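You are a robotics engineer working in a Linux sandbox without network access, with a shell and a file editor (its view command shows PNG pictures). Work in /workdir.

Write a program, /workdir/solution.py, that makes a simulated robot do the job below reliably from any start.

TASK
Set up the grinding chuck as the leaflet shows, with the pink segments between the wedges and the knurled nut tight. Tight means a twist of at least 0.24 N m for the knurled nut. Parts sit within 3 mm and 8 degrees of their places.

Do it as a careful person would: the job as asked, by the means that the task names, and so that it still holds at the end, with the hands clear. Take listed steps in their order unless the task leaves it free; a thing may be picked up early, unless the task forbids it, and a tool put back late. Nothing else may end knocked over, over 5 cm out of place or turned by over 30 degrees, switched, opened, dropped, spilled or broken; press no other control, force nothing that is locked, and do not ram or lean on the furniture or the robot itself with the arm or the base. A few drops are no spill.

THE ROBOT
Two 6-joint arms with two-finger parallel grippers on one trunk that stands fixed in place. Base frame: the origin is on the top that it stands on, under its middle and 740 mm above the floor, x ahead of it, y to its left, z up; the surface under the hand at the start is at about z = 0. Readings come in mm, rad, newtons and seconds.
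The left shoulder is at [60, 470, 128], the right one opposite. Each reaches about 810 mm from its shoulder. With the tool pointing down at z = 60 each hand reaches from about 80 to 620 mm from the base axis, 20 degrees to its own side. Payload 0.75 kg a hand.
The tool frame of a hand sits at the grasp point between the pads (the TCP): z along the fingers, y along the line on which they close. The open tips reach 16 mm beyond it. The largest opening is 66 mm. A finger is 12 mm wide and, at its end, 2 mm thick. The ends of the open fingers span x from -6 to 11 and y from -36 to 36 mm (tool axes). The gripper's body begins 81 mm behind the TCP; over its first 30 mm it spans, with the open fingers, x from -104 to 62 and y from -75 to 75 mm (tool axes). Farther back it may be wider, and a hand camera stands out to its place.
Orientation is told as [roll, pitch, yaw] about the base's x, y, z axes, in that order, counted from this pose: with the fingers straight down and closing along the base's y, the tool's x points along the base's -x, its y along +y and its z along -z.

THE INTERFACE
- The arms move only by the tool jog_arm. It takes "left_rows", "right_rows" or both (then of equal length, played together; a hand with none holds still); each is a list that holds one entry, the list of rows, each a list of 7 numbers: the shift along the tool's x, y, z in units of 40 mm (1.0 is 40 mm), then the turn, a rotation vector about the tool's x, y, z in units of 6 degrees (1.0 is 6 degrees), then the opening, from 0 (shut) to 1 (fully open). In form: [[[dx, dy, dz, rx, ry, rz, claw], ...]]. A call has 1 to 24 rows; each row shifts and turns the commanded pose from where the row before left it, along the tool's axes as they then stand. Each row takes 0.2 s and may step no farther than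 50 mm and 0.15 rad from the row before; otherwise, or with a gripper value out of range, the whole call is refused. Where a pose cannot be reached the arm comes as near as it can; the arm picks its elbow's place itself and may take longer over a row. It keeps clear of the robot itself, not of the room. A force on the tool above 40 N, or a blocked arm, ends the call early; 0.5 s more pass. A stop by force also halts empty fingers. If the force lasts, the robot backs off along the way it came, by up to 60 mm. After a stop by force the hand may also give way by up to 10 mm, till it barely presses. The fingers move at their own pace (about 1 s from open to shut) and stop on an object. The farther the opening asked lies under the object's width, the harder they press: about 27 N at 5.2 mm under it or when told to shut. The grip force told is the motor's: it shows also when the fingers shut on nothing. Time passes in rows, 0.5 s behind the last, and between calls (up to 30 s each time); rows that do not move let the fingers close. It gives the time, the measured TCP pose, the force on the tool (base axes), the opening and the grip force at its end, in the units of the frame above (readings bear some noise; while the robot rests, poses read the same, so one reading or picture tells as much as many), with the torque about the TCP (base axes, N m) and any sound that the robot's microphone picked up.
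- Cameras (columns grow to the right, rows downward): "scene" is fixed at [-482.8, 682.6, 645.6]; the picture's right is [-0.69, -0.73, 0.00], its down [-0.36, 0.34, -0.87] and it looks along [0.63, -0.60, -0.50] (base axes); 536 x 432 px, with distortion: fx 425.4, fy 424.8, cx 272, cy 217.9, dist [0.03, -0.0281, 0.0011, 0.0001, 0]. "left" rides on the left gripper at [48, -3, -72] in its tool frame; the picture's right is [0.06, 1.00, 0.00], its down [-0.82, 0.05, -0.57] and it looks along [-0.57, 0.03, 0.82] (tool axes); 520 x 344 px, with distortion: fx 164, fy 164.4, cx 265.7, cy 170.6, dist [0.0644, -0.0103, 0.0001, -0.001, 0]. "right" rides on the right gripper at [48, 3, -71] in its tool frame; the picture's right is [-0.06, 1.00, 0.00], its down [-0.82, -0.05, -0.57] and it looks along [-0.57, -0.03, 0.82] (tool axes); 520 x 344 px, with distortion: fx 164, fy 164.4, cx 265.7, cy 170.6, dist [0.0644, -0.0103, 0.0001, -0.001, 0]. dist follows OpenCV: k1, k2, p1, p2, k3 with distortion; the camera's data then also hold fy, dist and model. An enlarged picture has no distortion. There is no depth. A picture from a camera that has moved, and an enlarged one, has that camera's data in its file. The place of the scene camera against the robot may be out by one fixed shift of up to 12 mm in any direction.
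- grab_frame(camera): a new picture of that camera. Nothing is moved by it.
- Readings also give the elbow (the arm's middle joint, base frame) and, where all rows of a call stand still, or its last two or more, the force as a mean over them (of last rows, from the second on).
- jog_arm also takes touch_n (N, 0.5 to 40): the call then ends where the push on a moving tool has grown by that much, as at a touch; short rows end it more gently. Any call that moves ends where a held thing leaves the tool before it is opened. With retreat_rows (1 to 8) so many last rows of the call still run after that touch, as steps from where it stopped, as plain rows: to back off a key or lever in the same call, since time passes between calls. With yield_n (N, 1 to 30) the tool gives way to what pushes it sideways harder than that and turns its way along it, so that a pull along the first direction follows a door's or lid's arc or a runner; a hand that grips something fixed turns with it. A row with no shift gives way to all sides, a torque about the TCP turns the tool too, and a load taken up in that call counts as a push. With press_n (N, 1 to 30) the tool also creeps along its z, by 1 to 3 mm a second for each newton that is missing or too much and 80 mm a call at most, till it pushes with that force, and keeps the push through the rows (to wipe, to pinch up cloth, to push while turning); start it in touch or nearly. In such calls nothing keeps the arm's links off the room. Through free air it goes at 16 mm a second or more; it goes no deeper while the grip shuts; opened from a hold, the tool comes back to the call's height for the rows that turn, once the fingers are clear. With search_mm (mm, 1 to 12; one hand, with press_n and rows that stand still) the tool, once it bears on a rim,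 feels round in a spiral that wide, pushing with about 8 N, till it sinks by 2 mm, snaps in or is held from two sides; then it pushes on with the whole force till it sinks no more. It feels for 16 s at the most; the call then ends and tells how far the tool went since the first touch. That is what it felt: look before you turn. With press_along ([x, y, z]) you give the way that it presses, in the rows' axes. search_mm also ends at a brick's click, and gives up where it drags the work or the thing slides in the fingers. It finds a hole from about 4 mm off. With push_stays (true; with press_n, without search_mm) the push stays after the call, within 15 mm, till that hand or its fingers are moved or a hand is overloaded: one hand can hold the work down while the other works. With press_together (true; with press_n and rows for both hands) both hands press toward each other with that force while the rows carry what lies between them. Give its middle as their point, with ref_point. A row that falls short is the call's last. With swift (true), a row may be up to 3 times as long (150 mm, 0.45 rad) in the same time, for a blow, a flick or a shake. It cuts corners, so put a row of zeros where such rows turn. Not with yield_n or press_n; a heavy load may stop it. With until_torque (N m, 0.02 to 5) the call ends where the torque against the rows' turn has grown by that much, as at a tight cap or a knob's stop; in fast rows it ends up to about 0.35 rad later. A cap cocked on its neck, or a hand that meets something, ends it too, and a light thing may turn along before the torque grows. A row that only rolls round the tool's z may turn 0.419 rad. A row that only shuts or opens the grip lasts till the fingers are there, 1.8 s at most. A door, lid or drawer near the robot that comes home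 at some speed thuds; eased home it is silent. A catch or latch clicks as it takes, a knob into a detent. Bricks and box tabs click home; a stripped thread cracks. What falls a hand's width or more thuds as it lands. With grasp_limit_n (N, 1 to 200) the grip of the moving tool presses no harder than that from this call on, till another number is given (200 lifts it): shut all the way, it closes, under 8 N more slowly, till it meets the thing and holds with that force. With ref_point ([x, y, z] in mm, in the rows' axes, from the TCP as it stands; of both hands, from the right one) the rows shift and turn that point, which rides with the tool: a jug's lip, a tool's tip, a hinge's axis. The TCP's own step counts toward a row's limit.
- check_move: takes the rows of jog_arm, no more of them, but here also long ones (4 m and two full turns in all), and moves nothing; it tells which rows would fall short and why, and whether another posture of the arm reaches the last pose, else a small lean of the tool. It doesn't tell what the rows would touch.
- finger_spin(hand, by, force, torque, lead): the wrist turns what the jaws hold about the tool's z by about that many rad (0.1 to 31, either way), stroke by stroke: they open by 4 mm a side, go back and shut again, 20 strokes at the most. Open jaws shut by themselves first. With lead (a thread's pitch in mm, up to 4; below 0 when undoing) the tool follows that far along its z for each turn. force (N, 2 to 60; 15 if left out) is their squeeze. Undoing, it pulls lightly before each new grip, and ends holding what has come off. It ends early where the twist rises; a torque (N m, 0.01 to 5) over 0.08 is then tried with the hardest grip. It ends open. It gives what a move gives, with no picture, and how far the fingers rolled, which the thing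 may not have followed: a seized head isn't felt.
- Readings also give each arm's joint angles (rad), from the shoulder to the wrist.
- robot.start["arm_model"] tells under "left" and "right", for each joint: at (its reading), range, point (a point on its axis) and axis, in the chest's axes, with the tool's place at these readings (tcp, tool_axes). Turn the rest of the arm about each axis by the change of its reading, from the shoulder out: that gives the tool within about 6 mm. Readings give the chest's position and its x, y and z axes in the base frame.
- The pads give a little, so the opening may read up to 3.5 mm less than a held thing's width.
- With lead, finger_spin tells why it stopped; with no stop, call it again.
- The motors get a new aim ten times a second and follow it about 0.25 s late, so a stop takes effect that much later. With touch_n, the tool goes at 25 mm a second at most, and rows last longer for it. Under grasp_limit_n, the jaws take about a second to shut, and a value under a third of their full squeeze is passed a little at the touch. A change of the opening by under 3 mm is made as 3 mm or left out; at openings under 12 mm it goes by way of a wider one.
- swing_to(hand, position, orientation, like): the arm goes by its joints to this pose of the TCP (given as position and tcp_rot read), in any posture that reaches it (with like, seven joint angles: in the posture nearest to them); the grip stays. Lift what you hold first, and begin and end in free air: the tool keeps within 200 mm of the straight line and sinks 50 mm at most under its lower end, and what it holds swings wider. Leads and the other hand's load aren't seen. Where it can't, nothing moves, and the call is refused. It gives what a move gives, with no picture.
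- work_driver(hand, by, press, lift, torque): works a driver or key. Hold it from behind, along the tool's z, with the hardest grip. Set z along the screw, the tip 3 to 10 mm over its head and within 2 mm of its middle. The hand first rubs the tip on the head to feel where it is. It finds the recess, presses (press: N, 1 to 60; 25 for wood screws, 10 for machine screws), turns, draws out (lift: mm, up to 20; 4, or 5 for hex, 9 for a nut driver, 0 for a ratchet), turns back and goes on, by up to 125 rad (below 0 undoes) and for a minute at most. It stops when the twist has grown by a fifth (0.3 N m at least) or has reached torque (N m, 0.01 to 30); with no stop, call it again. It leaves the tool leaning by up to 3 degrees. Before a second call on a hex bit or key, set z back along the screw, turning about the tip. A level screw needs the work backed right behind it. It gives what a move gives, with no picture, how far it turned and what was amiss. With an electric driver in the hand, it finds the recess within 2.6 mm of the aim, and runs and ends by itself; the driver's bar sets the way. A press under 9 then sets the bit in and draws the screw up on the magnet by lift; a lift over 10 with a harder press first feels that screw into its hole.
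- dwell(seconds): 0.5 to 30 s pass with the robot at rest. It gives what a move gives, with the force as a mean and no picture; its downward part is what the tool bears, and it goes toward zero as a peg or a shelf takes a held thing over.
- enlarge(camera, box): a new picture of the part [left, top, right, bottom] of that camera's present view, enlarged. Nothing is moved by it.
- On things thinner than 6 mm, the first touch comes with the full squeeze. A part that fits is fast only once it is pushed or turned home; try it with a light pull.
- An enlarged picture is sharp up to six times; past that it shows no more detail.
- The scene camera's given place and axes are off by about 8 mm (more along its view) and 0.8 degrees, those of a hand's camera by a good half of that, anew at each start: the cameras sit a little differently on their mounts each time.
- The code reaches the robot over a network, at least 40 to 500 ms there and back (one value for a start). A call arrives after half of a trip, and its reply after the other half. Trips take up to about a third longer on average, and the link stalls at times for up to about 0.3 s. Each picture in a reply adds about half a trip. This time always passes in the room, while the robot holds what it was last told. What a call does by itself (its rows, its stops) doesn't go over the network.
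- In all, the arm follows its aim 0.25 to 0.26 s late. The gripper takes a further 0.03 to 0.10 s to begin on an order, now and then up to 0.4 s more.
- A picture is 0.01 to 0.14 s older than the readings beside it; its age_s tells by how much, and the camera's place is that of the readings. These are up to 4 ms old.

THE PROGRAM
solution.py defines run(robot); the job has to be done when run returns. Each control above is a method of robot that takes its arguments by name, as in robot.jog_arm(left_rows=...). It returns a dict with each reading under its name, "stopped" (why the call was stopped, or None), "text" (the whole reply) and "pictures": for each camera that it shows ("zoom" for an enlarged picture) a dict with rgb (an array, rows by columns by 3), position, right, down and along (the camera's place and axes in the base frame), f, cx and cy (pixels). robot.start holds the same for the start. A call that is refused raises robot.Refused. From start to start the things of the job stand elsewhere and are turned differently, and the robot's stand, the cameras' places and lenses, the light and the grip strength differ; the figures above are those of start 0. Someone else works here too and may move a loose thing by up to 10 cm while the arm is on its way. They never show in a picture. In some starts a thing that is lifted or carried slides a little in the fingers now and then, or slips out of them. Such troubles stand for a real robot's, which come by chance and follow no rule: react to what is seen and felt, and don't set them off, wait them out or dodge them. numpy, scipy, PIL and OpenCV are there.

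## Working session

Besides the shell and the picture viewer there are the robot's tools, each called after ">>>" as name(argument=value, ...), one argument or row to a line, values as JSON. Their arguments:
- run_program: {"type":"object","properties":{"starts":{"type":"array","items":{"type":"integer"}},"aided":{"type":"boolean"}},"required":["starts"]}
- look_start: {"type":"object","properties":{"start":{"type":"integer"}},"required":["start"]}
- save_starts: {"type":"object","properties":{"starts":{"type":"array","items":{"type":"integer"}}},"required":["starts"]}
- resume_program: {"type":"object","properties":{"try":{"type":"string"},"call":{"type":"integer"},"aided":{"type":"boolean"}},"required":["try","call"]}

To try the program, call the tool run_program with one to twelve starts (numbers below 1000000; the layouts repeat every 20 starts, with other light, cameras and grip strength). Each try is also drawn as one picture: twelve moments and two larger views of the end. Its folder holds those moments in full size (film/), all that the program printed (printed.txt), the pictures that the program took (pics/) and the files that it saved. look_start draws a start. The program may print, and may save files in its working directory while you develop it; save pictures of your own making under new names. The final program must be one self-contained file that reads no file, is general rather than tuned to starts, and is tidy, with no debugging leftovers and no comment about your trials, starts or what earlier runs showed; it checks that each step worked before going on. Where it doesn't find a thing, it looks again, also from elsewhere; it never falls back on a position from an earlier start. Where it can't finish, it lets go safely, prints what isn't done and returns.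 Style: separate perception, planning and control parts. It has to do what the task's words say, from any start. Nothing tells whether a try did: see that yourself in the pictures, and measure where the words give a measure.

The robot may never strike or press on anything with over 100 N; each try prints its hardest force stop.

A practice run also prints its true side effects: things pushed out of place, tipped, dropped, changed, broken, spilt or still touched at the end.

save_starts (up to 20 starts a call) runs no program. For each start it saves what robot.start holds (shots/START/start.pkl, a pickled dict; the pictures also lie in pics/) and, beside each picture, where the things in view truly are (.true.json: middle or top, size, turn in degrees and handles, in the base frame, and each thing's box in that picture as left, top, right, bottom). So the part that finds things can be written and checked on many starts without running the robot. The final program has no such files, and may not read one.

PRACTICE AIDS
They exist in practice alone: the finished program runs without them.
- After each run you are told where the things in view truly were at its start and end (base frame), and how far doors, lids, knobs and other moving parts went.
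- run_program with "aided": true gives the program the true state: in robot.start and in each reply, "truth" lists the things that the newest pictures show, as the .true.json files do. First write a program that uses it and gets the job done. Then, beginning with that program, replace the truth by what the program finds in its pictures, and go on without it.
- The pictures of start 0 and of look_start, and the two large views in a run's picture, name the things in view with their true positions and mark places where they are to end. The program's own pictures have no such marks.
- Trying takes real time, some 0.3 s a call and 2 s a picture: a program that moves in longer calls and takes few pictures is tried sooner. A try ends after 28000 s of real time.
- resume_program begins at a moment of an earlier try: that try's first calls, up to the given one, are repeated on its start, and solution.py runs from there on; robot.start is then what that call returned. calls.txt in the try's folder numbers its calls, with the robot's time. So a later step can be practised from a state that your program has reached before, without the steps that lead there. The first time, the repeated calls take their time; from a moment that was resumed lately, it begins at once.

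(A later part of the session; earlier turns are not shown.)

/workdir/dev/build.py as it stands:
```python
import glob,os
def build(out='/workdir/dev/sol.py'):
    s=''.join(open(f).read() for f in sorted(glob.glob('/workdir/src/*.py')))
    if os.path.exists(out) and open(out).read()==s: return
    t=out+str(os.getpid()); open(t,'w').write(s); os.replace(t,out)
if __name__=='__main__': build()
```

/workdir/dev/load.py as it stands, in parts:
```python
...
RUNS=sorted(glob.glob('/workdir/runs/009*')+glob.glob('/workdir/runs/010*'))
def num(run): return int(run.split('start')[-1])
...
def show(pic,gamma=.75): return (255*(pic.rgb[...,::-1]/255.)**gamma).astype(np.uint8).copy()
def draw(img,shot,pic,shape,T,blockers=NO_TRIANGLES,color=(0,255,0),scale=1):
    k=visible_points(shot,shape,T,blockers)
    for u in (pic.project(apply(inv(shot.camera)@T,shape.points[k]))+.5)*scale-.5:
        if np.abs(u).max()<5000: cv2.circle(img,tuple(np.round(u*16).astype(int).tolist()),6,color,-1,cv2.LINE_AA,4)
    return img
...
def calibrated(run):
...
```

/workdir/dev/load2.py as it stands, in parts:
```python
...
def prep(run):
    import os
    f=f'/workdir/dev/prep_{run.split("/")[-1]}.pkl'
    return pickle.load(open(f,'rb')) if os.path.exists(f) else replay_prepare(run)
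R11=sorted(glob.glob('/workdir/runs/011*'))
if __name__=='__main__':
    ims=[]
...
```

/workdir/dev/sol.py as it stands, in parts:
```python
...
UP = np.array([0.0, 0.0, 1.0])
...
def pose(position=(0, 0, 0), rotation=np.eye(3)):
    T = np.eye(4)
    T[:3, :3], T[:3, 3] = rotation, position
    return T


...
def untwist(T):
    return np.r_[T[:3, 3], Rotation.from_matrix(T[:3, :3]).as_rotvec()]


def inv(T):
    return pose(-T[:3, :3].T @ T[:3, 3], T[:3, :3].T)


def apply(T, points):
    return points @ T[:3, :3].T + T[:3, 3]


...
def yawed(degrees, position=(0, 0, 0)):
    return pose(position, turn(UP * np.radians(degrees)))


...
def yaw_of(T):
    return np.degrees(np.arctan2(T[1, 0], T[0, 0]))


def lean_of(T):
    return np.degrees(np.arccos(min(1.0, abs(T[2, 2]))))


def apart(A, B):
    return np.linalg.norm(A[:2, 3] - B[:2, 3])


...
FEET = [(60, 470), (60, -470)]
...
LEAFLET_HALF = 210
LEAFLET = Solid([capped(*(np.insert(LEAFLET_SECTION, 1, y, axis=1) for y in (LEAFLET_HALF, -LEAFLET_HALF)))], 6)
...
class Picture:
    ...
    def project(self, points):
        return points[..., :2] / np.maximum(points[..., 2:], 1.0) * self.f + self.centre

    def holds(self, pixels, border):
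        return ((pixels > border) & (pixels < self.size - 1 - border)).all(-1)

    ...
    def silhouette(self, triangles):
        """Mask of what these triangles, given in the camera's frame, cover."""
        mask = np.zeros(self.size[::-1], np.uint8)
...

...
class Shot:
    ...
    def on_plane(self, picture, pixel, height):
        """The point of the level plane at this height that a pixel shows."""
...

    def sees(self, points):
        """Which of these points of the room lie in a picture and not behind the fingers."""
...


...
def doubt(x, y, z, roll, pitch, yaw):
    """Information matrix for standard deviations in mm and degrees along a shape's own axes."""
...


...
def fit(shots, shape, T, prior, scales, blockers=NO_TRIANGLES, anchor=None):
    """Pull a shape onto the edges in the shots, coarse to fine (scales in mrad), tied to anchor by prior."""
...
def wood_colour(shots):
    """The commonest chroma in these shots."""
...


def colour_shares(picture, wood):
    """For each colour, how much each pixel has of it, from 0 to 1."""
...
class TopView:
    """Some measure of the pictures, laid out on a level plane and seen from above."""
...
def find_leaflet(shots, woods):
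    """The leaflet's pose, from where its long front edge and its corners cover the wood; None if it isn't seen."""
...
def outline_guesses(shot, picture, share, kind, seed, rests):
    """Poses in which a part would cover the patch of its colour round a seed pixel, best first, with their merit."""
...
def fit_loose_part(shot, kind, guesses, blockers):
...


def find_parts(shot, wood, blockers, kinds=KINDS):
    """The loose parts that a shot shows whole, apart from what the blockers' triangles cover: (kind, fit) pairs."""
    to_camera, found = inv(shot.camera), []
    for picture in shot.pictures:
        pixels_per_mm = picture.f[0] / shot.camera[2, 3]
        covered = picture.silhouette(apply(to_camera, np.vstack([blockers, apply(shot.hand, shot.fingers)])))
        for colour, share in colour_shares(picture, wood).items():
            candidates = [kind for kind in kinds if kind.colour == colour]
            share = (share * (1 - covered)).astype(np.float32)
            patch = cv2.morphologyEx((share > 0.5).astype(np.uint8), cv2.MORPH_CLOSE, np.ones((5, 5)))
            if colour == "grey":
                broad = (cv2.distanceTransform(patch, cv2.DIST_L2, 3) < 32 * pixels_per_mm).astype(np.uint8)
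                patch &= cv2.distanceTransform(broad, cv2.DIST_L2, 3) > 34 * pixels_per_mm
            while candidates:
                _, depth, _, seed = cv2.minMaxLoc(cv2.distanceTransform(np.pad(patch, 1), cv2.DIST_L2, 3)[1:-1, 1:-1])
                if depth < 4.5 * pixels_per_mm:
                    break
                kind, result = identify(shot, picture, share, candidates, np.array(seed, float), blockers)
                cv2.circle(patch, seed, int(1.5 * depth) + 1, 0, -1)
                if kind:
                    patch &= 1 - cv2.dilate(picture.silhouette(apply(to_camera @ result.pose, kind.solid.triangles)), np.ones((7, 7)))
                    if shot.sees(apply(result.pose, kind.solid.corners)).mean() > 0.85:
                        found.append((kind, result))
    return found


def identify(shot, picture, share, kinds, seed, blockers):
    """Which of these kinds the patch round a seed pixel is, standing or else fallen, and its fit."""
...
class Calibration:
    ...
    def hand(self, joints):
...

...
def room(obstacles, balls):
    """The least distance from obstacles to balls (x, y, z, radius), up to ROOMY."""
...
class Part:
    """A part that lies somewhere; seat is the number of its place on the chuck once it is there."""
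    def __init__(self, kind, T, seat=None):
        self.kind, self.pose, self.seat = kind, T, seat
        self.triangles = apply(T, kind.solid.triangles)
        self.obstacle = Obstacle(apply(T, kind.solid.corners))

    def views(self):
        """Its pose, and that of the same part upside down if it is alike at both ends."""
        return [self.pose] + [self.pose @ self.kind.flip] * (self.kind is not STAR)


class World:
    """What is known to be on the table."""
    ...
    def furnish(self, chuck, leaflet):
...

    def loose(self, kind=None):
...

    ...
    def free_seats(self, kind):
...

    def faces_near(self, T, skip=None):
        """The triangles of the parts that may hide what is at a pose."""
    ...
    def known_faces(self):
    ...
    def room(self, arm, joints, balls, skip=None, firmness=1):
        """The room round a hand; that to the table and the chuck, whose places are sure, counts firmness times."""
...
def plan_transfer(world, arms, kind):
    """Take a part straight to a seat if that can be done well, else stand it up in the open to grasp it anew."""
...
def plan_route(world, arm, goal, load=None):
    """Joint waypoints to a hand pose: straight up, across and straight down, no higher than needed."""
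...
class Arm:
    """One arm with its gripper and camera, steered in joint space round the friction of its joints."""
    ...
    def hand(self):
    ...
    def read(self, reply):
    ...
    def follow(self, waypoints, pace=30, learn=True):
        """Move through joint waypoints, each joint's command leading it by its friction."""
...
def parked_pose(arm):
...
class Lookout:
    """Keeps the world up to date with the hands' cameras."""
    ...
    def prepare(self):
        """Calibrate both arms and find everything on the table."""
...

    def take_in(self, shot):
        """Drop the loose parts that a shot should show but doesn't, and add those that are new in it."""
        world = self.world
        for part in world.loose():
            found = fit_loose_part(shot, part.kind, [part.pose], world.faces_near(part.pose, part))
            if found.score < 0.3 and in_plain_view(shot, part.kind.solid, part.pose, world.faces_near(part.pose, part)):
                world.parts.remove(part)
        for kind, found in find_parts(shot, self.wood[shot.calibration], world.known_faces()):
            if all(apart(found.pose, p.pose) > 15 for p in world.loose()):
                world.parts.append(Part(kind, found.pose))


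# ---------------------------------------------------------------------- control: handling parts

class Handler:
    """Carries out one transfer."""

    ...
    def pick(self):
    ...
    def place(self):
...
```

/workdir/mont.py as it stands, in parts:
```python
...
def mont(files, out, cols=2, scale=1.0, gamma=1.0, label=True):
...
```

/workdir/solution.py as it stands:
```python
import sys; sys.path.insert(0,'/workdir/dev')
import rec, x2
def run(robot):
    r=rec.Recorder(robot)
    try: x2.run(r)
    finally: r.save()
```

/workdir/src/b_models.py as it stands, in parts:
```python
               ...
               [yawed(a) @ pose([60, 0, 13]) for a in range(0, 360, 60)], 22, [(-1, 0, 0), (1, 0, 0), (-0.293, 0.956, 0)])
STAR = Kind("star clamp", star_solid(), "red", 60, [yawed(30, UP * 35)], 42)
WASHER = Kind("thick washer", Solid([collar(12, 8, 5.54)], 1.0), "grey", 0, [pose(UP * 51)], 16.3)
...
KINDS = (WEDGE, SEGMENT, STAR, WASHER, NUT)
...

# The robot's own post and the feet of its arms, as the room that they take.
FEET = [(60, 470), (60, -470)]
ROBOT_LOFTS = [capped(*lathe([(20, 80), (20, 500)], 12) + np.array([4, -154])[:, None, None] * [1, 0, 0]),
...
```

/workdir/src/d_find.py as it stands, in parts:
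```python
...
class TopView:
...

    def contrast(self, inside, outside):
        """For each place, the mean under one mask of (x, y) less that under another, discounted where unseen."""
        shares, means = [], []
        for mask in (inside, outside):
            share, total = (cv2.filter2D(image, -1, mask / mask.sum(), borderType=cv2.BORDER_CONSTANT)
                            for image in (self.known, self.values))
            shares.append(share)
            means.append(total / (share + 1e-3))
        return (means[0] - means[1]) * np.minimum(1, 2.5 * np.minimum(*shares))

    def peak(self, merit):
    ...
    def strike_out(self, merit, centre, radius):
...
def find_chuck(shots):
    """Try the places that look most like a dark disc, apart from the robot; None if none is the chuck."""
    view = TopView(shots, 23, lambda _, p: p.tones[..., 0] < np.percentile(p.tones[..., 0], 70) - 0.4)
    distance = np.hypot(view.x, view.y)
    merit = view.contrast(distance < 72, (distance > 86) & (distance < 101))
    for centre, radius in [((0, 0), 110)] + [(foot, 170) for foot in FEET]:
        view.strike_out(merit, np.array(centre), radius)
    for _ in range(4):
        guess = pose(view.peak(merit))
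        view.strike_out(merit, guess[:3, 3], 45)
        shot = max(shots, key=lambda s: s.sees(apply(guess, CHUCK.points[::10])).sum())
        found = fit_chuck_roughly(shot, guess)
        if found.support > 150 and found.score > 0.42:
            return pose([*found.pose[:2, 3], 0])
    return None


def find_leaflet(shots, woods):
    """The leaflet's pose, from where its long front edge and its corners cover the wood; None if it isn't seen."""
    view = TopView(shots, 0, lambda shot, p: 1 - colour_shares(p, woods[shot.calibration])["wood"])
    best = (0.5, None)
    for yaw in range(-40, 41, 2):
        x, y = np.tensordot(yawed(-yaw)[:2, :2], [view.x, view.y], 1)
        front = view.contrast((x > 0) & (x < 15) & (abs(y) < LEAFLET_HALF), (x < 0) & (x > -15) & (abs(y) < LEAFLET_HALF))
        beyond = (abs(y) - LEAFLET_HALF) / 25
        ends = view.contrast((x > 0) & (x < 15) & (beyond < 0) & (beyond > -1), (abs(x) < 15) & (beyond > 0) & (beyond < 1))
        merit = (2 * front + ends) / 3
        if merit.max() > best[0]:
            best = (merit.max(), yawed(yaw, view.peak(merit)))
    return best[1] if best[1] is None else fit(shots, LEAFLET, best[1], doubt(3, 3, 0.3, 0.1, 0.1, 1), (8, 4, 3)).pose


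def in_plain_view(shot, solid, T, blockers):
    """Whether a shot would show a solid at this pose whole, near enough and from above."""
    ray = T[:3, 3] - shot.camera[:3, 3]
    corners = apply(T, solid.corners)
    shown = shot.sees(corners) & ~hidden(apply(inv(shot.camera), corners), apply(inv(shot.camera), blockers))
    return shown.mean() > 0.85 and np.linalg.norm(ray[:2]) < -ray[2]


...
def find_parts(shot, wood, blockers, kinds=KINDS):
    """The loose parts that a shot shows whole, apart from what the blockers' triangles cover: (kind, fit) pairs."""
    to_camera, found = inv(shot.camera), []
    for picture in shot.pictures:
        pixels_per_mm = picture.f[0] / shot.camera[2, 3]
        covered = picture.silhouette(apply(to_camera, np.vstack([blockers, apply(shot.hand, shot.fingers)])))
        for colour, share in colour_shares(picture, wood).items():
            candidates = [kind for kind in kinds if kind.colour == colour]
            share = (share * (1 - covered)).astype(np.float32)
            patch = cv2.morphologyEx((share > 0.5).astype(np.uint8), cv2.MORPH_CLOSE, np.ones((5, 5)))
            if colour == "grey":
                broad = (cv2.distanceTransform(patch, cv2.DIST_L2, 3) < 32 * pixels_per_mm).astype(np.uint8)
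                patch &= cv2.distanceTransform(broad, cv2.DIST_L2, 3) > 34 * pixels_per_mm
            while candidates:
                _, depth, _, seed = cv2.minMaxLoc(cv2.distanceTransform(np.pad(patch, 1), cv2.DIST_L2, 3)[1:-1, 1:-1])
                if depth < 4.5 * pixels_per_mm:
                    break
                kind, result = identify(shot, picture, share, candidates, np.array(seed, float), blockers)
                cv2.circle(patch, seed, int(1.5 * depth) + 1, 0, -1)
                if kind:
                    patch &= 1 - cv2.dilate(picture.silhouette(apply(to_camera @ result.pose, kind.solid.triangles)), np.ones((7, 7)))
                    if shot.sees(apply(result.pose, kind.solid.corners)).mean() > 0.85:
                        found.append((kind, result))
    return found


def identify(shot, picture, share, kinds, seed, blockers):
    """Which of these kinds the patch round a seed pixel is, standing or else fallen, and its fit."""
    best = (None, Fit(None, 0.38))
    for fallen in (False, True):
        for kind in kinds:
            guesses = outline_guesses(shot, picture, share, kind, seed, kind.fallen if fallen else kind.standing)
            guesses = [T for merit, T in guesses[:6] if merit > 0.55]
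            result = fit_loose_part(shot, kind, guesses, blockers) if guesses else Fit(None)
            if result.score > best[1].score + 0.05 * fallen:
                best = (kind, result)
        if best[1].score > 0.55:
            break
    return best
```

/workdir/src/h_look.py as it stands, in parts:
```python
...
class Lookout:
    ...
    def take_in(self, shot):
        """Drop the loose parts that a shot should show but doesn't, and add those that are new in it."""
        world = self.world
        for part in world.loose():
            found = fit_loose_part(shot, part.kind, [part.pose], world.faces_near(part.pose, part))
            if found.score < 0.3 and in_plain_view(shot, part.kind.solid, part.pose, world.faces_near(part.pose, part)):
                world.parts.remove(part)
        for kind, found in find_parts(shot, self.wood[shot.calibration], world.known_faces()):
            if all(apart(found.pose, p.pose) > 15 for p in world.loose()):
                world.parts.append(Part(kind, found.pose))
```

View /workdir/v/a.png

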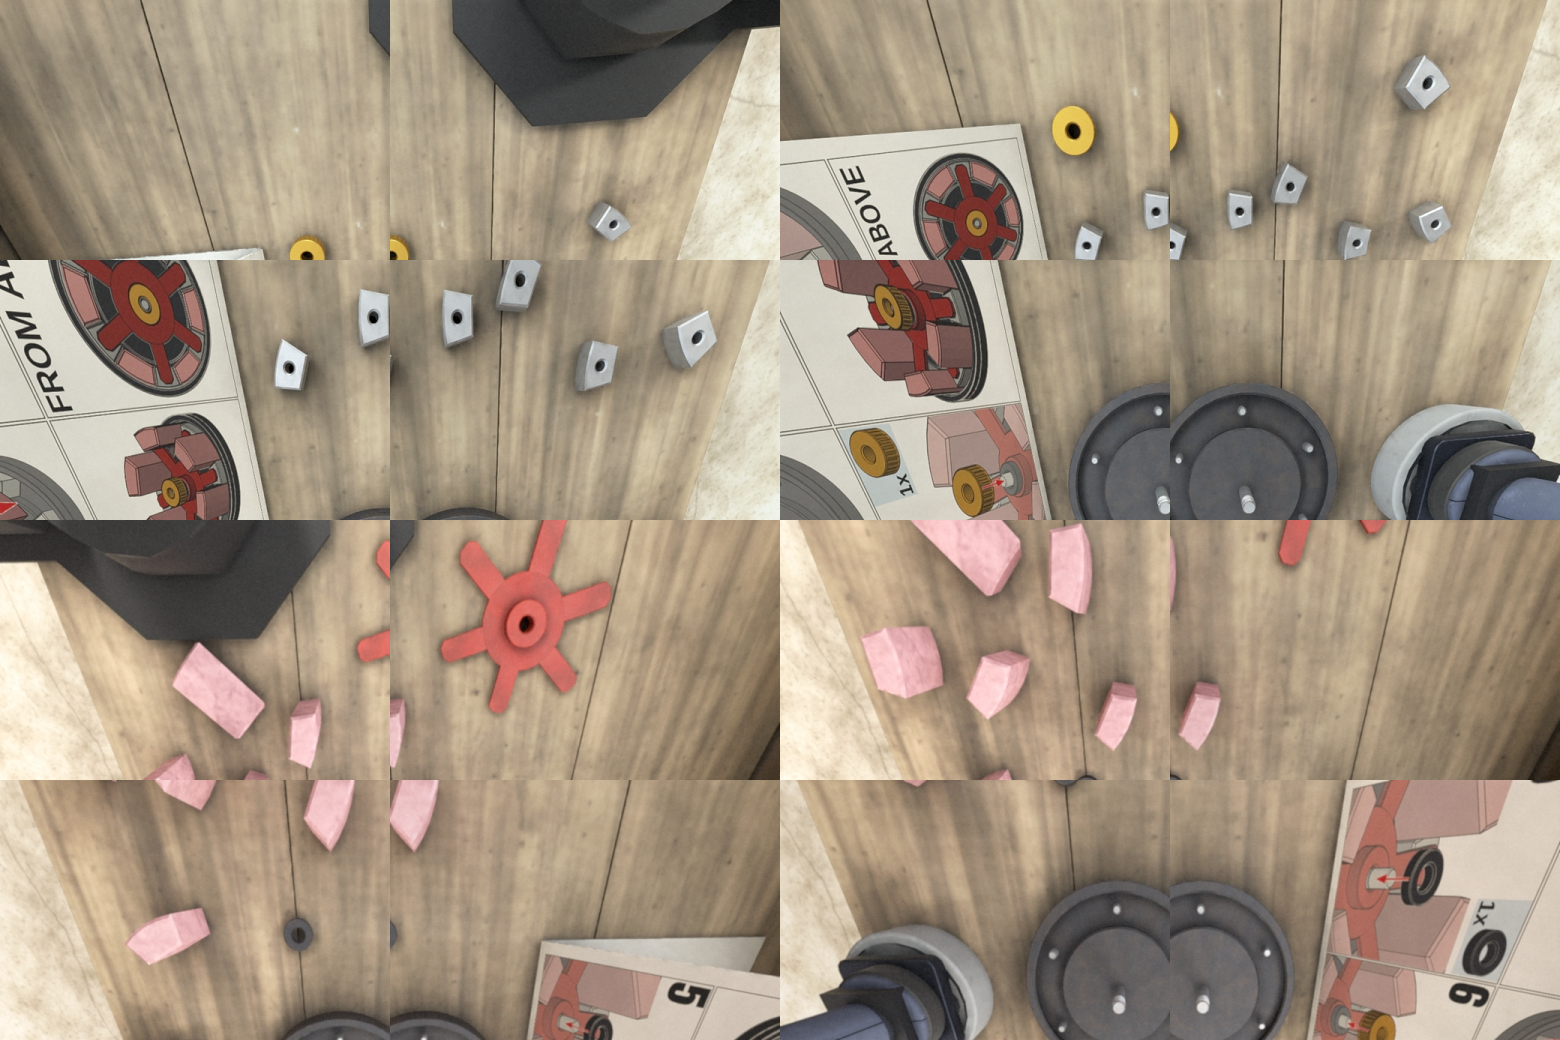

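```bash
cd /workdir; cat > dev/u7.py <<'E'
from load2 import *
def sets():
    for run in R11:
        arms,wood,S,C,T=prep(run); yield run,arms,wood,S,C,T
    for run in RUNS:
        arms,D,C,T=calibrated(run); S=D['right']['survey']+D['left']['survey']
        yield run,list(arms.values()),{a.calibration:wood_colour(D[s]['survey']) for s,a in arms.items()},S,C,T
if __name__=='__main__':
  ims=[]
  for run,arms,wood,S,C,T in sets():
    view=TopView(S,0,lambda shot,p:1-colour_shares(p,wood[shot.calibration])["wood"])
    t=time.time(); L=find_leaflet(S,wood); tl=[P@yawed(90)@pose([-96.5,0,0]) for n,P,_ in T if n=='leaflet']
    print(num(run),*wood.values(),None if L is None else (untwist(inv(tl[0])@L)[[0,1,5]]*[1,1,57.3] if tl else L[:2,3]),round(time.time()-t,1))
    ims.append(cv2.cvtColor(np.where(view.known,view.values*255,100).astype(np.uint8),cv2.COLOR_GRAY2BGR)); cv2.putText(ims[-1],str(num(run)),(5,20),0,.6,(0,255,255),2)
  mont(ims,'v/a.png',6,1)
E
timeout 500 python3 dev/u7.py
```

```text
40 [ 0.33 -0.02] [ 0.39 -0.01] None 1.7
42 [ 0.36 -0.05] [ 0.35 -0.05] [ 2.07  0.41 -0.66] 1.8
44 [ 0.35 -0.06] [ 0.43 -0.04] [-323.48  530.6    38.17] 1.8
48 [ 0.31 -0.04] [ 0.44 -0.03] [1.01 0.72 0.64] 1.7
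51 [ 0.46 -0.04] [ 0.39 -0.02] [1.23 0.37 0.63] 1.7
57 [ 0.49 -0.06] [ 0.4  -0.04] [ 1.27  0.99 -0.03] 1.8
1 [ 0.39 -0.07] [ 0.32 -0.06] [194.03 483.59] 1.6
3 [ 0.39 -0.02] [0.32 0.01] [ -0.26 484.11   9.8 ] 1.6
22 [ 0.35 -0.07] [ 0.47 -0.03] [ 1.61  0.94 -0.38] 1.6
25 [ 0.25 -0.  ] [ 0.23 -0.02] [1.66 0.55 0.07] 1.6
26 [0.4  0.01] [ 0.41 -0.01] [0.93 1.64 0.6 ] 1.6
27 [ 0.35 -0.  ] [ 0.3  -0.01] None 1.7
29 [0.39 0.01] [0.34 0.  ] [-21.07 472.46   0.48] 1.6
30 [ 0.41 -0.02] [ 0.36 -0.05] None 1.6
34 [ 0.49 -0.07] [ 0.14 -0.11] [-113.35  459.85   27.11] 1.6
35 [ 0.49 -0.06] [ 0.38 -0.06] None 1.6
37 [ 0.43 -0.02] [ 0.36 -0.02] [ 5.26  1.   -1.01] 1.7
38 [ 0.34 -0.04] [ 0.43 -0.01] [ 0.83  2.08 -0.37] 1.7
```

View /workdir/v/a.png

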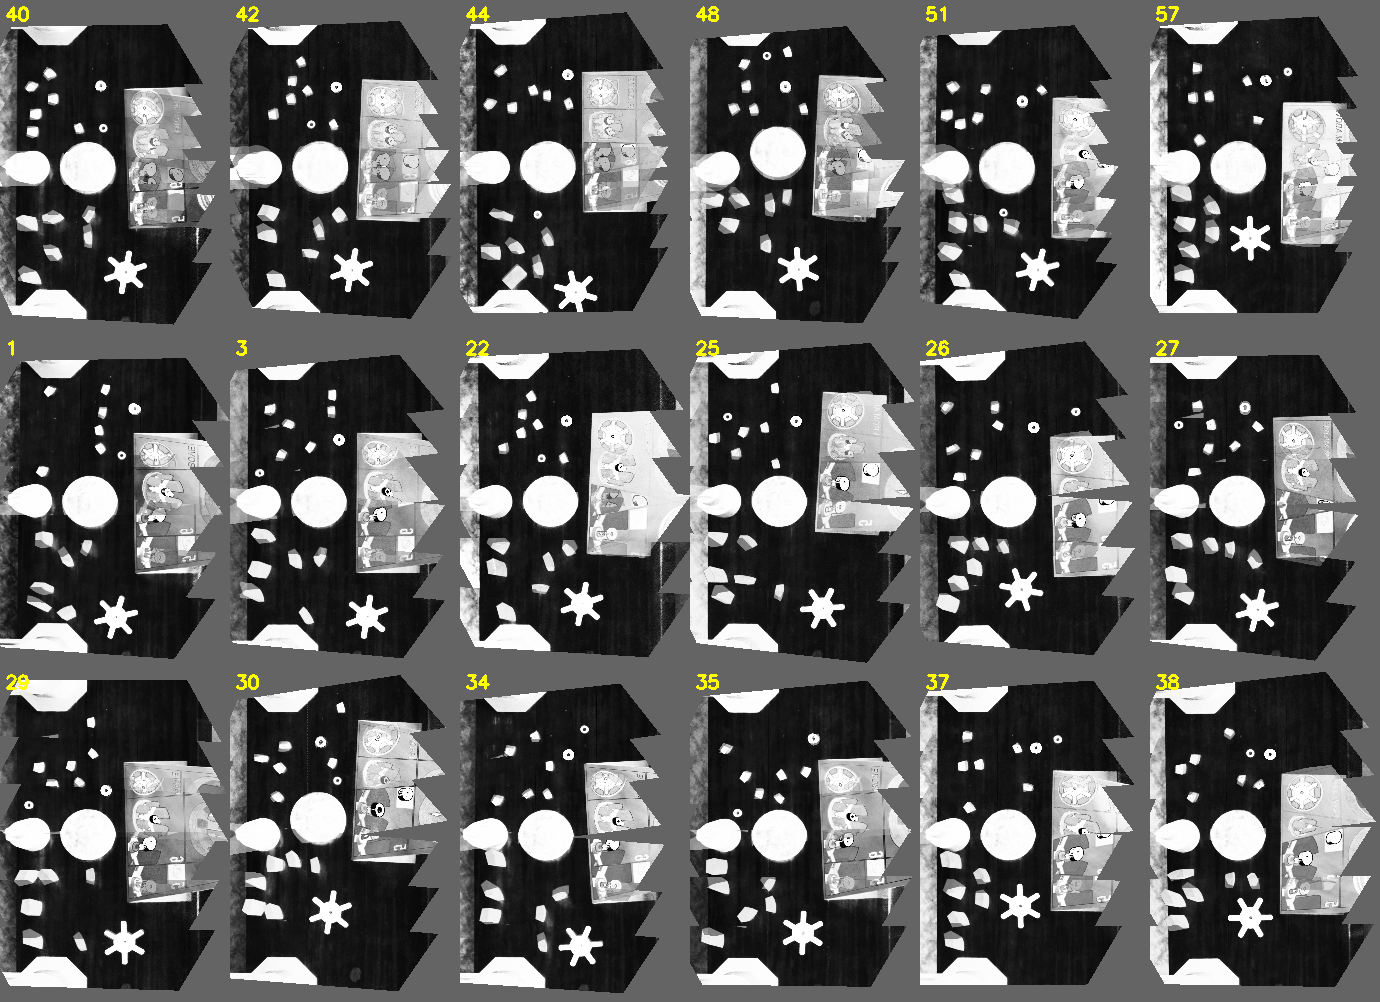

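```bash
cd /workdir; python3 - <<'E'
s=open('src/d_find.py').read()
s=s.replace("def contrast(self, inside, outside):","def contrast(self, inside, outside, enough):").replace("discounted where unseen","discounted where less than enough of them is seen")
s=s.replace("np.minimum(1, 2.5 * np.minimum(*shares))","np.minimum(1, np.minimum(*shares) / enough)")
s=s.replace("(distance > 86) & (distance < 101))","(distance > 86) & (distance < 101), 0.4)")
a=s.index("def find_leaflet"); b=s.index("def in_plain_view")
s=s[:a]+'''def find_leaflet(shots, woods):
    """The leaflet's pose, from where its long front edge and its corners cover the wood; None if it isn't seen."""
    view = TopView(shots, 0, lambda shot, p: np.clip(3.5 * (0.9 - colour_shares(p, woods[shot.calibration])["wood"]), 0, 1))
    best = (0.4, None)
    for yaw in range(-30, 31, 2):
        x, y = np.tensordot(yawed(-yaw)[:2, :2], [view.x, view.y], 1)
        beyond = abs(y) - LEAFLET_HALF
        inner = (x > 0) & (x < 15) & (beyond < 0)
        front = view.contrast(inner, (x < 0) & (x > -15) & (beyond < 0), 0.9)
        ends = view.contrast(inner & (beyond > -25), (abs(x) < 15) & (beyond > 0) & (beyond < 25), 0.9)
        merit = (2 * front + ends) / 3
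        for foot in FEET:
            view.strike_out(merit, np.array(foot), 220)
        if merit.max() > best[0]:
            best = (merit.max(), yawed(yaw, view.peak(merit)))
    return best[1] if best[1] is None else fit(shots, LEAFLET, best[1], doubt(3, 3, 0.3, 0.1, 0.1, 1), (8, 4, 3)).pose


'''+s[b:]
open('src/d_find.py','w').write(s)
E
cat > dev/u8.py <<'E'
from u7 import *
bad=[]; ALL=[]
for run,arms,wood,S,C,T in sets():
    if len(sys.argv)>1 and str(num(run)) not in sys.argv: continue
    t=time.time(); L=find_leaflet(S,wood); tl=[P@yawed(90)@pose([-96.5,0,0]) for n,P,_ in T if n=='leaflet']
    print(num(run),None if L is None else (untwist(inv(tl[0])@L)[[0,1,5]]*[1,1,57.3] if tl else L[:2,3]),end=' '); t=time.time()
    w=World(); w.furnish(C,L); K=Lookout(arms,w); K.wood=wood
    for s in S: K.take_in(s)
    seen=set(); err=[]
    for p in w.parts:
        kind=p.kind; c=apply(p.pose,kind.middle); d,i=min((np.linalg.norm(c[:2]-P[:2,3]),i) for i,(n,P,_) in enumerate(T) if SH.get(n) is kind); y=(yaw_of(inv(T[i][1])@p.pose)+kind.repeat/2)%max(kind.repeat,1)-kind.repeat/2
        if d<7 and (T[i][2]['tilt'] and lean_of(p.pose)>80 or lean_of(p.pose)<5 and abs(y)<8): seen.add(i); err.append(d)
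        else:
            print('\n   FALSE',kind.name,p.pose[:3,3],round(d),round(y),round(lean_of(p.pose)),end=' ')
            for s in S:
                if s.sees(c[None])[0]:
                    pic=max(s.pictures,key=lambda q:q.holds(q.project(apply(inv(s.camera)@p.pose,kind.solid.points)),0).sum()); bad.append(draw(show(pic),s,pic,kind.solid,p.pose))
    miss=[(n,P[:2,3].round()) for i,(n,P,_) in enumerate(T) if n in SH and i not in seen]
    print(len(seen),'max err',round(max(err),1),'missed',miss,round(time.time()-t,1),flush=True)
if bad: mont(bad[:12],'v/a.png',4,.75)
E
python3 dev/build.py; (timeout 550 python3 dev/u8.py 40 42 44 48 51 57 1 3 22 >/tmp/a.txt & timeout 550 python3 dev/u8.py 25 26 27 29 30 34 35 37 38 > /tmp/b.txt; wait); cat /tmp/a.txt /tmp/b.txt
```

```text
40 [1.25 0.94 0.14] 15 max err 3.3 missed [] 23.9
42 [ 2.07  0.38 -0.66] 15 max err 2.9 missed [] 15.4
44 [ 0.74 -0.78 -0.44] 15 max err 3.8 missed [] 20.2
48 [0.92 0.74 0.58] 13 max err 3.8 missed [('grinding segment', array([62., 99.])), ('grinding segment', array([189.,  89.]))] 18.8
51 [1.23 0.37 0.63] 15 max err 3.3 missed [] 20.9
57 [ 1.27  0.99 -0.03] 12 max err 3.0 missed [('steel wedge', array([ 188., -260.])), ('steel wedge', array([ 219., -142.])), ('grinding segment', array([ 96., 123.]))] 26.4
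1 [300.8    6.63] 14 max err 3.4 missed [('grinding segment', array([161., 136.]))] 22.4
3 [1.53 0.31 0.48] 15 max err 3.4 missed [] 7.8
22 [ 1.62  0.93 -0.38] 10 max err 2.4 missed [('grinding segment', array([ 34., 139.])), ('grinding segment', array([ 30., 207.])), ('grinding segment', array([222., 147.])), ('grinding segment', array([168., 191.])), ('grinding segment', array([146., 259.]))] 11.6
25 [1.66 0.55 0.07] 15 max err 1.5 missed [] 21.2
26 [0.89 1.67 0.59] 11 max err 4.3 missed [('grinding segment', array([ 34., 135.])), ('grinding segment', array([ 92., 129.])), ('grinding segment', array([152., 138.])), ('star clamp', array([204., 263.]))] 19.0
27 [ 1.84  0.63 -0.35] 15 max err 2.2 missed [] 12.3
29 [ 1.04 -2.56  0.24] 12 max err 4.1 missed [('steel wedge', array([ 138., -157.])), ('grinding segment', array([ 58., 123.])), ('steel wedge', array([ 178., -242.]))] 13.5
30 [ 0.83  0.3  -0.69] 14 max err 2.4 missed [('grinding segment', array([ -3., 146.]))] 9.4
34 [ 1.65 -1.59  0.25] 14 max err 3.4 missed [('star clamp', array([257., 334.]))] 17.3
35 [ 2.29  0.25 -0.38] 12 max err 1.3 missed [('grinding segment', array([  6., 159.])), ('grinding segment', array([139., 148.])), ('star clamp', array([237., 294.]))] 16.5
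37 [ 1.59  0.34 -0.31] 15 max err 1.9 missed [] 9.9
38 [ 0.83  2.05 -0.37] 15 max err 2.2 missed [] 19.9
```

```bash
cd /workdir; cat > dev/u9.py <<'E'
from u7 import *
want={48:[(62,99),(189,89)],57:[(188,-260),(219,-142),(96,123)],22:[(34,139),(168,191)],26:[(92,129),(204,263)],29:[(138,-157)],35:[(237,294),(139,148)]}
ims=[]
for run,arms,wood,S,C,T in sets():
    for xy in want.get(num(run),[]):
        n,P,_=min(T,key=lambda t:apart(t[1],pose([*xy,0]))); kind=SH[n]; B=np.vstack([apply(Q,SH[m].solid.triangles) for m,Q,_ in T if m in SH and Q is not P]); k=0
        for s in S:
            for p in s.pictures:
                px=p.project(apply(inv(s.camera)@P,kind.solid.corners)); inside=p.holds(px,0).mean()
                if inside<.7: continue
                f=fit_loose_part(s,kind,[P],B); sil=p.silhouette(apply(inv(s.camera)@f.pose,kind.solid.triangles))>0; sh=colour_shares(p,wood[s.calibration])
                seed=px.mean(0).round(); g=outline_guesses(s,p,sh[kind.colour].astype(np.float32),kind,seed,kind.standing)
                kk,r=identify(s,p,sh[kind.colour].astype(np.float32),[kind],seed,NO_TRIANGLES)
                print(num(run),n[:9],xy,'in',round(inside,2),'fit',round(f.score,2),'shares',{c:round(float(v[sil].mean()),2) for c,v in sh.items() if v[sil].mean()>.1},'merit',round(g[0][0],2),'ident',kk is not None,round(r.score,2))
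                if k==0: ims.append(draw(show(p),s,p,kind.solid,f.pose)); k=1
mont(ims,'v/a.png',4,.75)
E
timeout 500 python3 dev/u9.py
```

```text
48 grinding  (62, 99) in 0.91 fit 0.76 shares {'wood': 0.11, 'grey': 0.12, 'pink': 0.76} merit 0.54 ident False 0.38
48 grinding  (62, 99) in 1.0 fit 0.7 shares {'wood': 0.13, 'grey': 0.17, 'pink': 0.7} merit 0.52 ident False 0.38
48 grinding  (189, 89) in 0.78 fit 0.74 shares {'wood': 0.14, 'pink': 0.8} merit 0.51 ident False 0.38
48 grinding  (189, 89) in 0.78 fit 0.74 shares {'wood': 0.11, 'grey': 0.12, 'pink': 0.78} merit 0.49 ident False 0.38
48 grinding  (189, 89) in 1.0 fit 0.68 shares {'wood': 0.19, 'grey': 0.12, 'pink': 0.69} merit 0.47 ident False 0.38
48 grinding  (189, 89) in 1.0 fit 0.68 shares {'wood': 0.15, 'pink': 0.78} merit 0.54 ident False 0.38
57 steel wed (188, -260) in 1.0 fit 0.35 shares {'grey': 0.91} merit 0.81 ident False 0.38
57 steel wed (188, -260) in 1.0 fit 0.35 shares {'grey': 0.93} merit 0.83 ident False 0.38
57 steel wed (219, -142) in 1.0 fit 0.37 shares {'wood': 0.12, 'grey': 0.85} merit 0.72 ident False 0.38
57 grinding  (96, 123) in 1.0 fit 0.79 shares {'wood': 0.15, 'grey': 0.15, 'pink': 0.7} merit 0.53 ident False 0.38
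57 grinding  (96, 123) in 0.87 fit 0.77 shares {'wood': 0.16, 'grey': 0.25, 'pink': 0.59} merit 0.35 ident False 0.38
22 grinding  (34, 139) in 0.83 fit 0.75 shares {'grey': 0.17, 'pink': 0.74} merit 0.49 ident False 0.38
22 grinding  (168, 191) in 1.0 fit 0.69 shares {'wood': 0.12, 'grey': 0.15, 'pink': 0.73} merit 0.48 ident False 0.38
26 grinding  (92, 129) in 0.87 fit 0.75 shares {'pink': 0.9} merit 0.52 ident False 0.38
26 star clam (204, 263) in 0.93 fit 0.72 shares {'red': 0.97} merit 0.47 ident False 0.38
29 steel wed (138, -157) in 0.89 fit 0.54 shares {'grey': 0.87} merit 0.65 ident True 0.55
29 steel wed (138, -157) in 0.79 fit 0.61 shares {'wood': 0.13, 'grey': 0.84} merit 0.6 ident True 0.6
35 star clam (237, 294) in 0.87 fit 0.75 shares {'red': 0.96} merit 0.62 ident True 0.75
35 star clam (237, 294) in 0.77 fit 0.77 shares {'red': 0.96} merit 0.5 ident False 0.38
35 grinding  (139, 148) in 0.8 fit 0.81 shares {'wood': 0.1, 'pink': 0.89} merit 0.58 ident True 0.81
```

View /workdir/v/a.png

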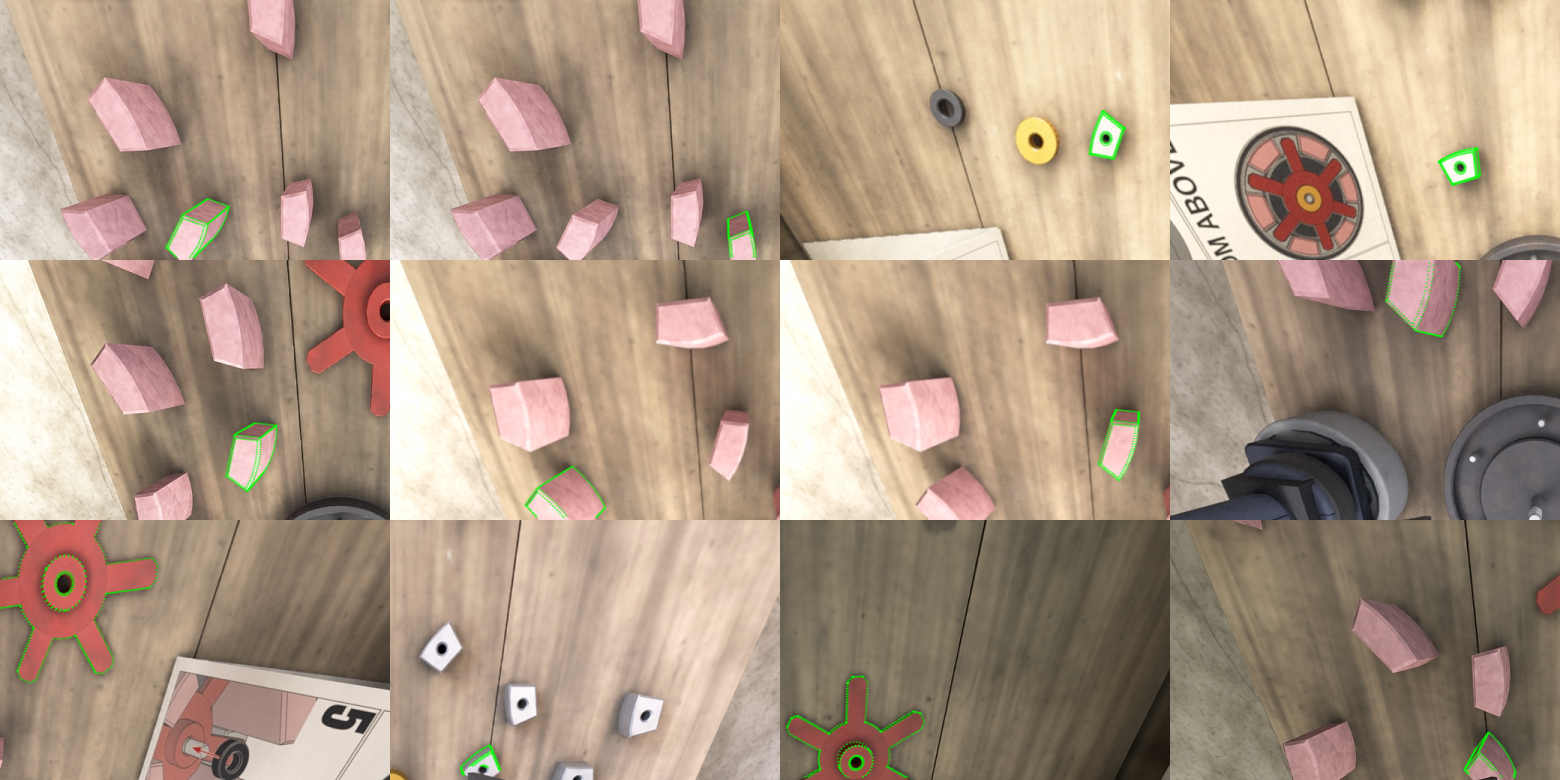

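```bash
cd /workdir; python3 - <<'E'
s=open('src/d_find.py').read()
a=s.index("def identify(")
s=s[:a]+'''def identify(shot, picture, share, kinds, seed, blockers):
    """Which of these kinds the patch round a seed pixel is, standing or else fallen, and its fit."""
    best = (0.55, None, None)
    for fallen in (False, True):
        for kind in kinds:
            guesses = outline_guesses(shot, picture, share, kind, seed, kind.fallen if fallen else kind.standing)
            if guesses and guesses[0][0] > (0.45 if kind.colour == "grey" else 0.3):
                merit = guesses[0][0]
                result = fit_loose_part(shot, kind, [T for m, T in guesses[:5] if m > merit - 0.12], blockers)
                best = max(best, (result.score + 0.3 * merit - 0.06 * fallen, kind, result), key=lambda entry: entry[0])
        if best[0] > 0.74:
            break
    return best[1:]
'''
s=s.replace("kind.solid.corners)).mean() > 0.85:\n                        found","kind.solid.corners)).mean() > 0.75:\n                        found")
open('src/d_find.py','w').write(s)
s=open('src/b_models.py').read()
s=s.replace('''[yawed(30, UP * 35)], 42)''','''[yawed(30, UP * 35)], 42)''')
open('src/b_models.py','w').write(s)
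s=open('src/h_look.py').read()
s=s.replace('''        for part in world.loose():
            found = fit_loose_part(shot, part.kind, [part.pose], world.faces_near(part.pose, part))
            if found.score < 0.3 and in_plain_view(shot, part.kind.solid, part.pose, world.faces_near(part.pose, part)):
                world.parts.remove(part)
''','''        for part in world.loose():
            blockers = world.faces_near(part.pose, part)
            if in_plain_view(shot, part.kind.solid, part.pose, blockers):
                if fit_loose_part(shot, part.kind, [part.pose], blockers).score < 0.27:
                    world.parts.remove(part)
''')
open('src/h_look.py','w').write(s)
E
python3 dev/build.py; (timeout 550 python3 dev/u8.py 40 42 44 48 51 57 1 3 22 >/tmp/a.txt & timeout 550 python3 dev/u8.py 25 26 27 29 30 34 35 37 38 > /tmp/b.txt; wait); cat /tmp/a.txt /tmp/b.txt
```

```text
40 [1.25 0.94 0.14] 15 max err 3.3 missed [] 18.9
42 [ 2.07  0.38 -0.66] 15 max err 2.9 missed [] 16.0
44 [ 0.74 -0.78 -0.44] 15 max err 3.8 missed [] 26.2
48 [0.92 0.74 0.58] 15 max err 3.8 missed [] 19.1
51 [1.23 0.37 0.63] 15 max err 3.3 missed [] 22.2
57 [ 1.27  0.99 -0.03] 15 max err 3.0 missed [] 27.2
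1 [300.8    6.63] 15 max err 3.4 missed [] 14.9
3 [1.53 0.31 0.48] 15 max err 3.4 missed [] 8.2
22 [ 1.62  0.93 -0.38] 14 max err 2.4 missed [('grinding segment', array([222., 147.]))] 10.3
25 [1.66 0.55 0.07] 15 max err 1.5 missed [] 13.6
26 [0.89 1.67 0.59] 14 max err 4.3 missed [('grinding segment', array([ 34., 135.]))] 19.0
27 [ 1.84  0.63 -0.35] 15 max err 2.2 missed [] 13.6
29 [ 1.04 -2.56  0.24] 14 max err 4.1 missed [('steel wedge', array([ 138., -157.]))] 15.3
30 [ 0.83  0.3  -0.69] 
   FALSE pink segment [-10.22 151.17   0.04] 8 117 0 14 max err 2.4 missed [('grinding segment', array([ -3., 146.]))] 14.0
34 [ 1.65 -1.59  0.25] 15 max err 3.4 missed [] 18.8
35 [ 2.29  0.25 -0.38] 
   FALSE pink segment [ -0.   164.84  -0.02] 8 117 0 13 max err 1.3 missed [('grinding segment', array([  6., 159.])), ('grinding segment', array([139., 148.]))] 14.6
37 [ 1.59  0.34 -0.31] 15 max err 1.9 missed [] 10.8
38 [ 0.83  2.05 -0.37] 15 max err 2.2 missed [] 13.9
```

```bash
cd /workdir; python3 - <<'E'
s=open('src/h_look.py').read()
a=s.index("    def take_in(")
s=s[:a]+'''    def take_in(self, shot):
        """Check the loose parts that a shot should show, drop those that it doesn't, and add what is new in it."""
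        world, doubtful = self.world, []
        for part in world.loose():
            blockers = world.faces_near(part.pose, part)
            if in_plain_view(shot, part.kind.solid, part.pose, blockers):
                score = fit_loose_part(shot, part.kind, [part.pose], blockers).score
                if score < 0.5:
                    world.parts.remove(part)
                    doubtful += [part] * bool(score > 0.27)
        new = [Part(kind, found.pose) for kind, found in find_parts(shot, self.wood[shot.calibration], world.known_faces())]
        for part in new + doubtful:
            same = [p for p in doubtful if p.kind is part.kind and p.matches(part.pose)]
            if all(np.linalg.norm((part.middle - p.middle)[:2]) > 17 for p in world.loose()):
                world.parts.append(same[0] if same else part)
'''
open('src/h_look.py','w').write(s)
s=open('src/f_plan.py').read()
s=s.replace('''        self.triangles = apply(T, kind.solid.triangles)
''','''        self.triangles, self.middle = apply(T, kind.solid.triangles), apply(T, kind.middle)
''')
s=s.replace('''    def views(self):''','''    def matches(self, T):
        """Whether the part at another pose would take nearly the same room."""
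        corners = apply(T, self.kind.solid.corners)
        return (corners @ self.obstacle.normals + self.obstacle.offsets).max() < 4

    def views(self):''')
open('src/f_plan.py','w').write(s)
E
timeout 300 python3 -m cProfile -s cumtime dev/u8.py 57 | grep -E "sol.py|^57" | head -24
```

```text
57 [ 1.27  0.99 -0.03] 15 max err 3.0 missed [] 13.2
        8    0.000    0.000   13.169    1.646 sol.py:1302(take_in)
        8    0.013    0.002   12.959    1.620 sol.py:616(find_parts)
       88    0.004    0.000   12.048    0.137 sol.py:642(identify)
      303    0.429    0.001    7.473    0.025 sol.py:585(outline_guesses)
      298    0.079    0.000    4.736    0.016 sol.py:435(fit)
       62    0.002    0.000    4.736    0.076 sol.py:609(fit_loose_part)
      789    0.027    0.000    1.938    0.002 sol.py:376(visible_points)
        1    0.007    0.007    1.466    1.466 sol.py:559(find_leaflet)
     1721    0.523    0.000    1.457    0.001 sol.py:362(hidden)
      867    0.043    0.000    1.282    0.001 sol.py:389(__init__)
      867    0.190    0.000    1.172    0.001 sol.py:320(edges_across)
      161    0.001    0.000    1.076    0.007 sol.py:612(<genexpr>)
     1384    0.058    0.000    1.032    0.001 sol.py:1080(read)
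     1384    0.039    0.000    0.953    0.001 sol.py:687(inverse)
       62    0.022    0.000    0.913    0.015 sol.py:509(contrast)
      372    0.007    0.000    0.891    0.002 sol.py:513(<genexpr>)
       32    0.273    0.009    0.889    0.028 sol.py:481(colour_shares)
     8095    0.006    0.000    0.770    0.000 sol.py:451(<genexpr>)
      360    0.002    0.000    0.765    0.002 sol.py:339(__init__)
     4335    0.195    0.000    0.763    0.000 sol.py:402(equations)
     6537    0.186    0.000    0.701    0.000 sol.py:41(untwist)
      360    0.022    0.000    0.690    0.002 sol.py:227(finger_triangles)
      369    0.063    0.000    0.562    0.002 sol.py:156(__init__)
```

```bash
cd /workdir; python3 - <<'E'
s=open('src/d_find.py').read()
s=s.replace('''                kind, result = identify(shot, picture, share, candidates, np.array(seed, float), blockers)
                cv2.circle(patch, seed, int(1.5 * depth) + 1, 0, -1)
''','''                cv2.circle(patch, seed, int(1.5 * depth) + 1, 0, -1)
                if shot.on_plane(picture, seed, 40 if colour == "pink" else 10)[0] < TABLE_EDGE:
                    continue
                kind, result = identify(shot, picture, share, candidates, np.array(seed, float), blockers)
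''')
open('src/d_find.py','w').write(s)
s=open('src/b_models.py').read()
s=s.replace('FEET = [(60, 470), (60, -470)]','TABLE_EDGE = -48\nFEET = [(60, 470), (60, -470)]').replace("# The robot's own post and the feet of its arms","# The edge of the table behind the robot; the robot's own post and the feet of its arms")
open('src/b_models.py','w').write(s)
E
cat > dev/x3.py <<'E'
"""First manipulation trial."""
from sol import *
import sol, time
np.set_printoptions(precision=1,suppress=True,linewidth=200)
def wrap(cls,name,after):
    old=getattr(cls,name)
    def f(self,*a,**k):
        out=old(self,*a,**k); after(self,out,*a); return out
    setattr(cls,name,f)
def run(r,todo=KINDS):
    log=open('trace.txt','w'); P=lambda *a:print(len(r.log)-1,*a,file=log,flush=True); last={}
    oldfit=sol.fit
    def fit(*a,**k): last['f']=oldfit(*a,**k); return last['f']
    sol.fit=fit; D=lambda T:untwist(T)*[1,1,1,57.3,57.3,57.3]
    wrap(Handler,'see_part',lambda h,o,s,T:P(' part',round(last['f'].score,2),D(inv(T)@o),o[:3,3]))
    wrap(Handler,'see_held',lambda h,o,s:P(' held',round(last['f'].score,2),D(h.grasp.hand@h.held),h.arm.gap))
    wrap(Handler,'see_chuck',lambda h,o,s,T:P(' chuck',round(last['f'].score,2),round(last['f'].support),D(inv(h.world.chuck)@o)))
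    wrap(Handler,'aim',lambda h,o:P(' aim',D(inv(o@h.held)@h.arm.hand@h.held)))
    wrap(Handler,'lower',lambda h,o,T,x:P(' lower',round(o,1),r.reply[h.arm.side+'_contact_force']))
    arms=[Arm(r,s) for s in('right','left')]; w=World(); L=Lookout(arms,w); L.prepare(); P('parts',len(w.parts))
    for kind in todo:
        for _ in range(len(kind.seats)+3):
            if not w.free_seats(kind): break
            t=plan_transfer(w,arms,kind); P(kind.name,t.arm.side,t.seat,round(t.cost),round(lean_of(t.grasp.hand)),t.start[:2,3])
            for a in arms:
                if a is not t.arm and apart(a.hand,parked_pose(a))>30: a.follow(plan_route(w,a,parked_pose(a)))
            h=Handler(L,t)
            try: h.pick(); h.place(); P(' check',round(h.check[0],2),h.check[1]*[1,1,1,57.3,57.3,57.3])
            except Trouble as e: P('TROUBLE',e); print(e); return
    for a in arms: a.follow(plan_route(w,a,parked_pose(a)))
E
sed -i 's/x2/x3/g' solution.py; python3 dev/build.py
```

```text
(no output)
```

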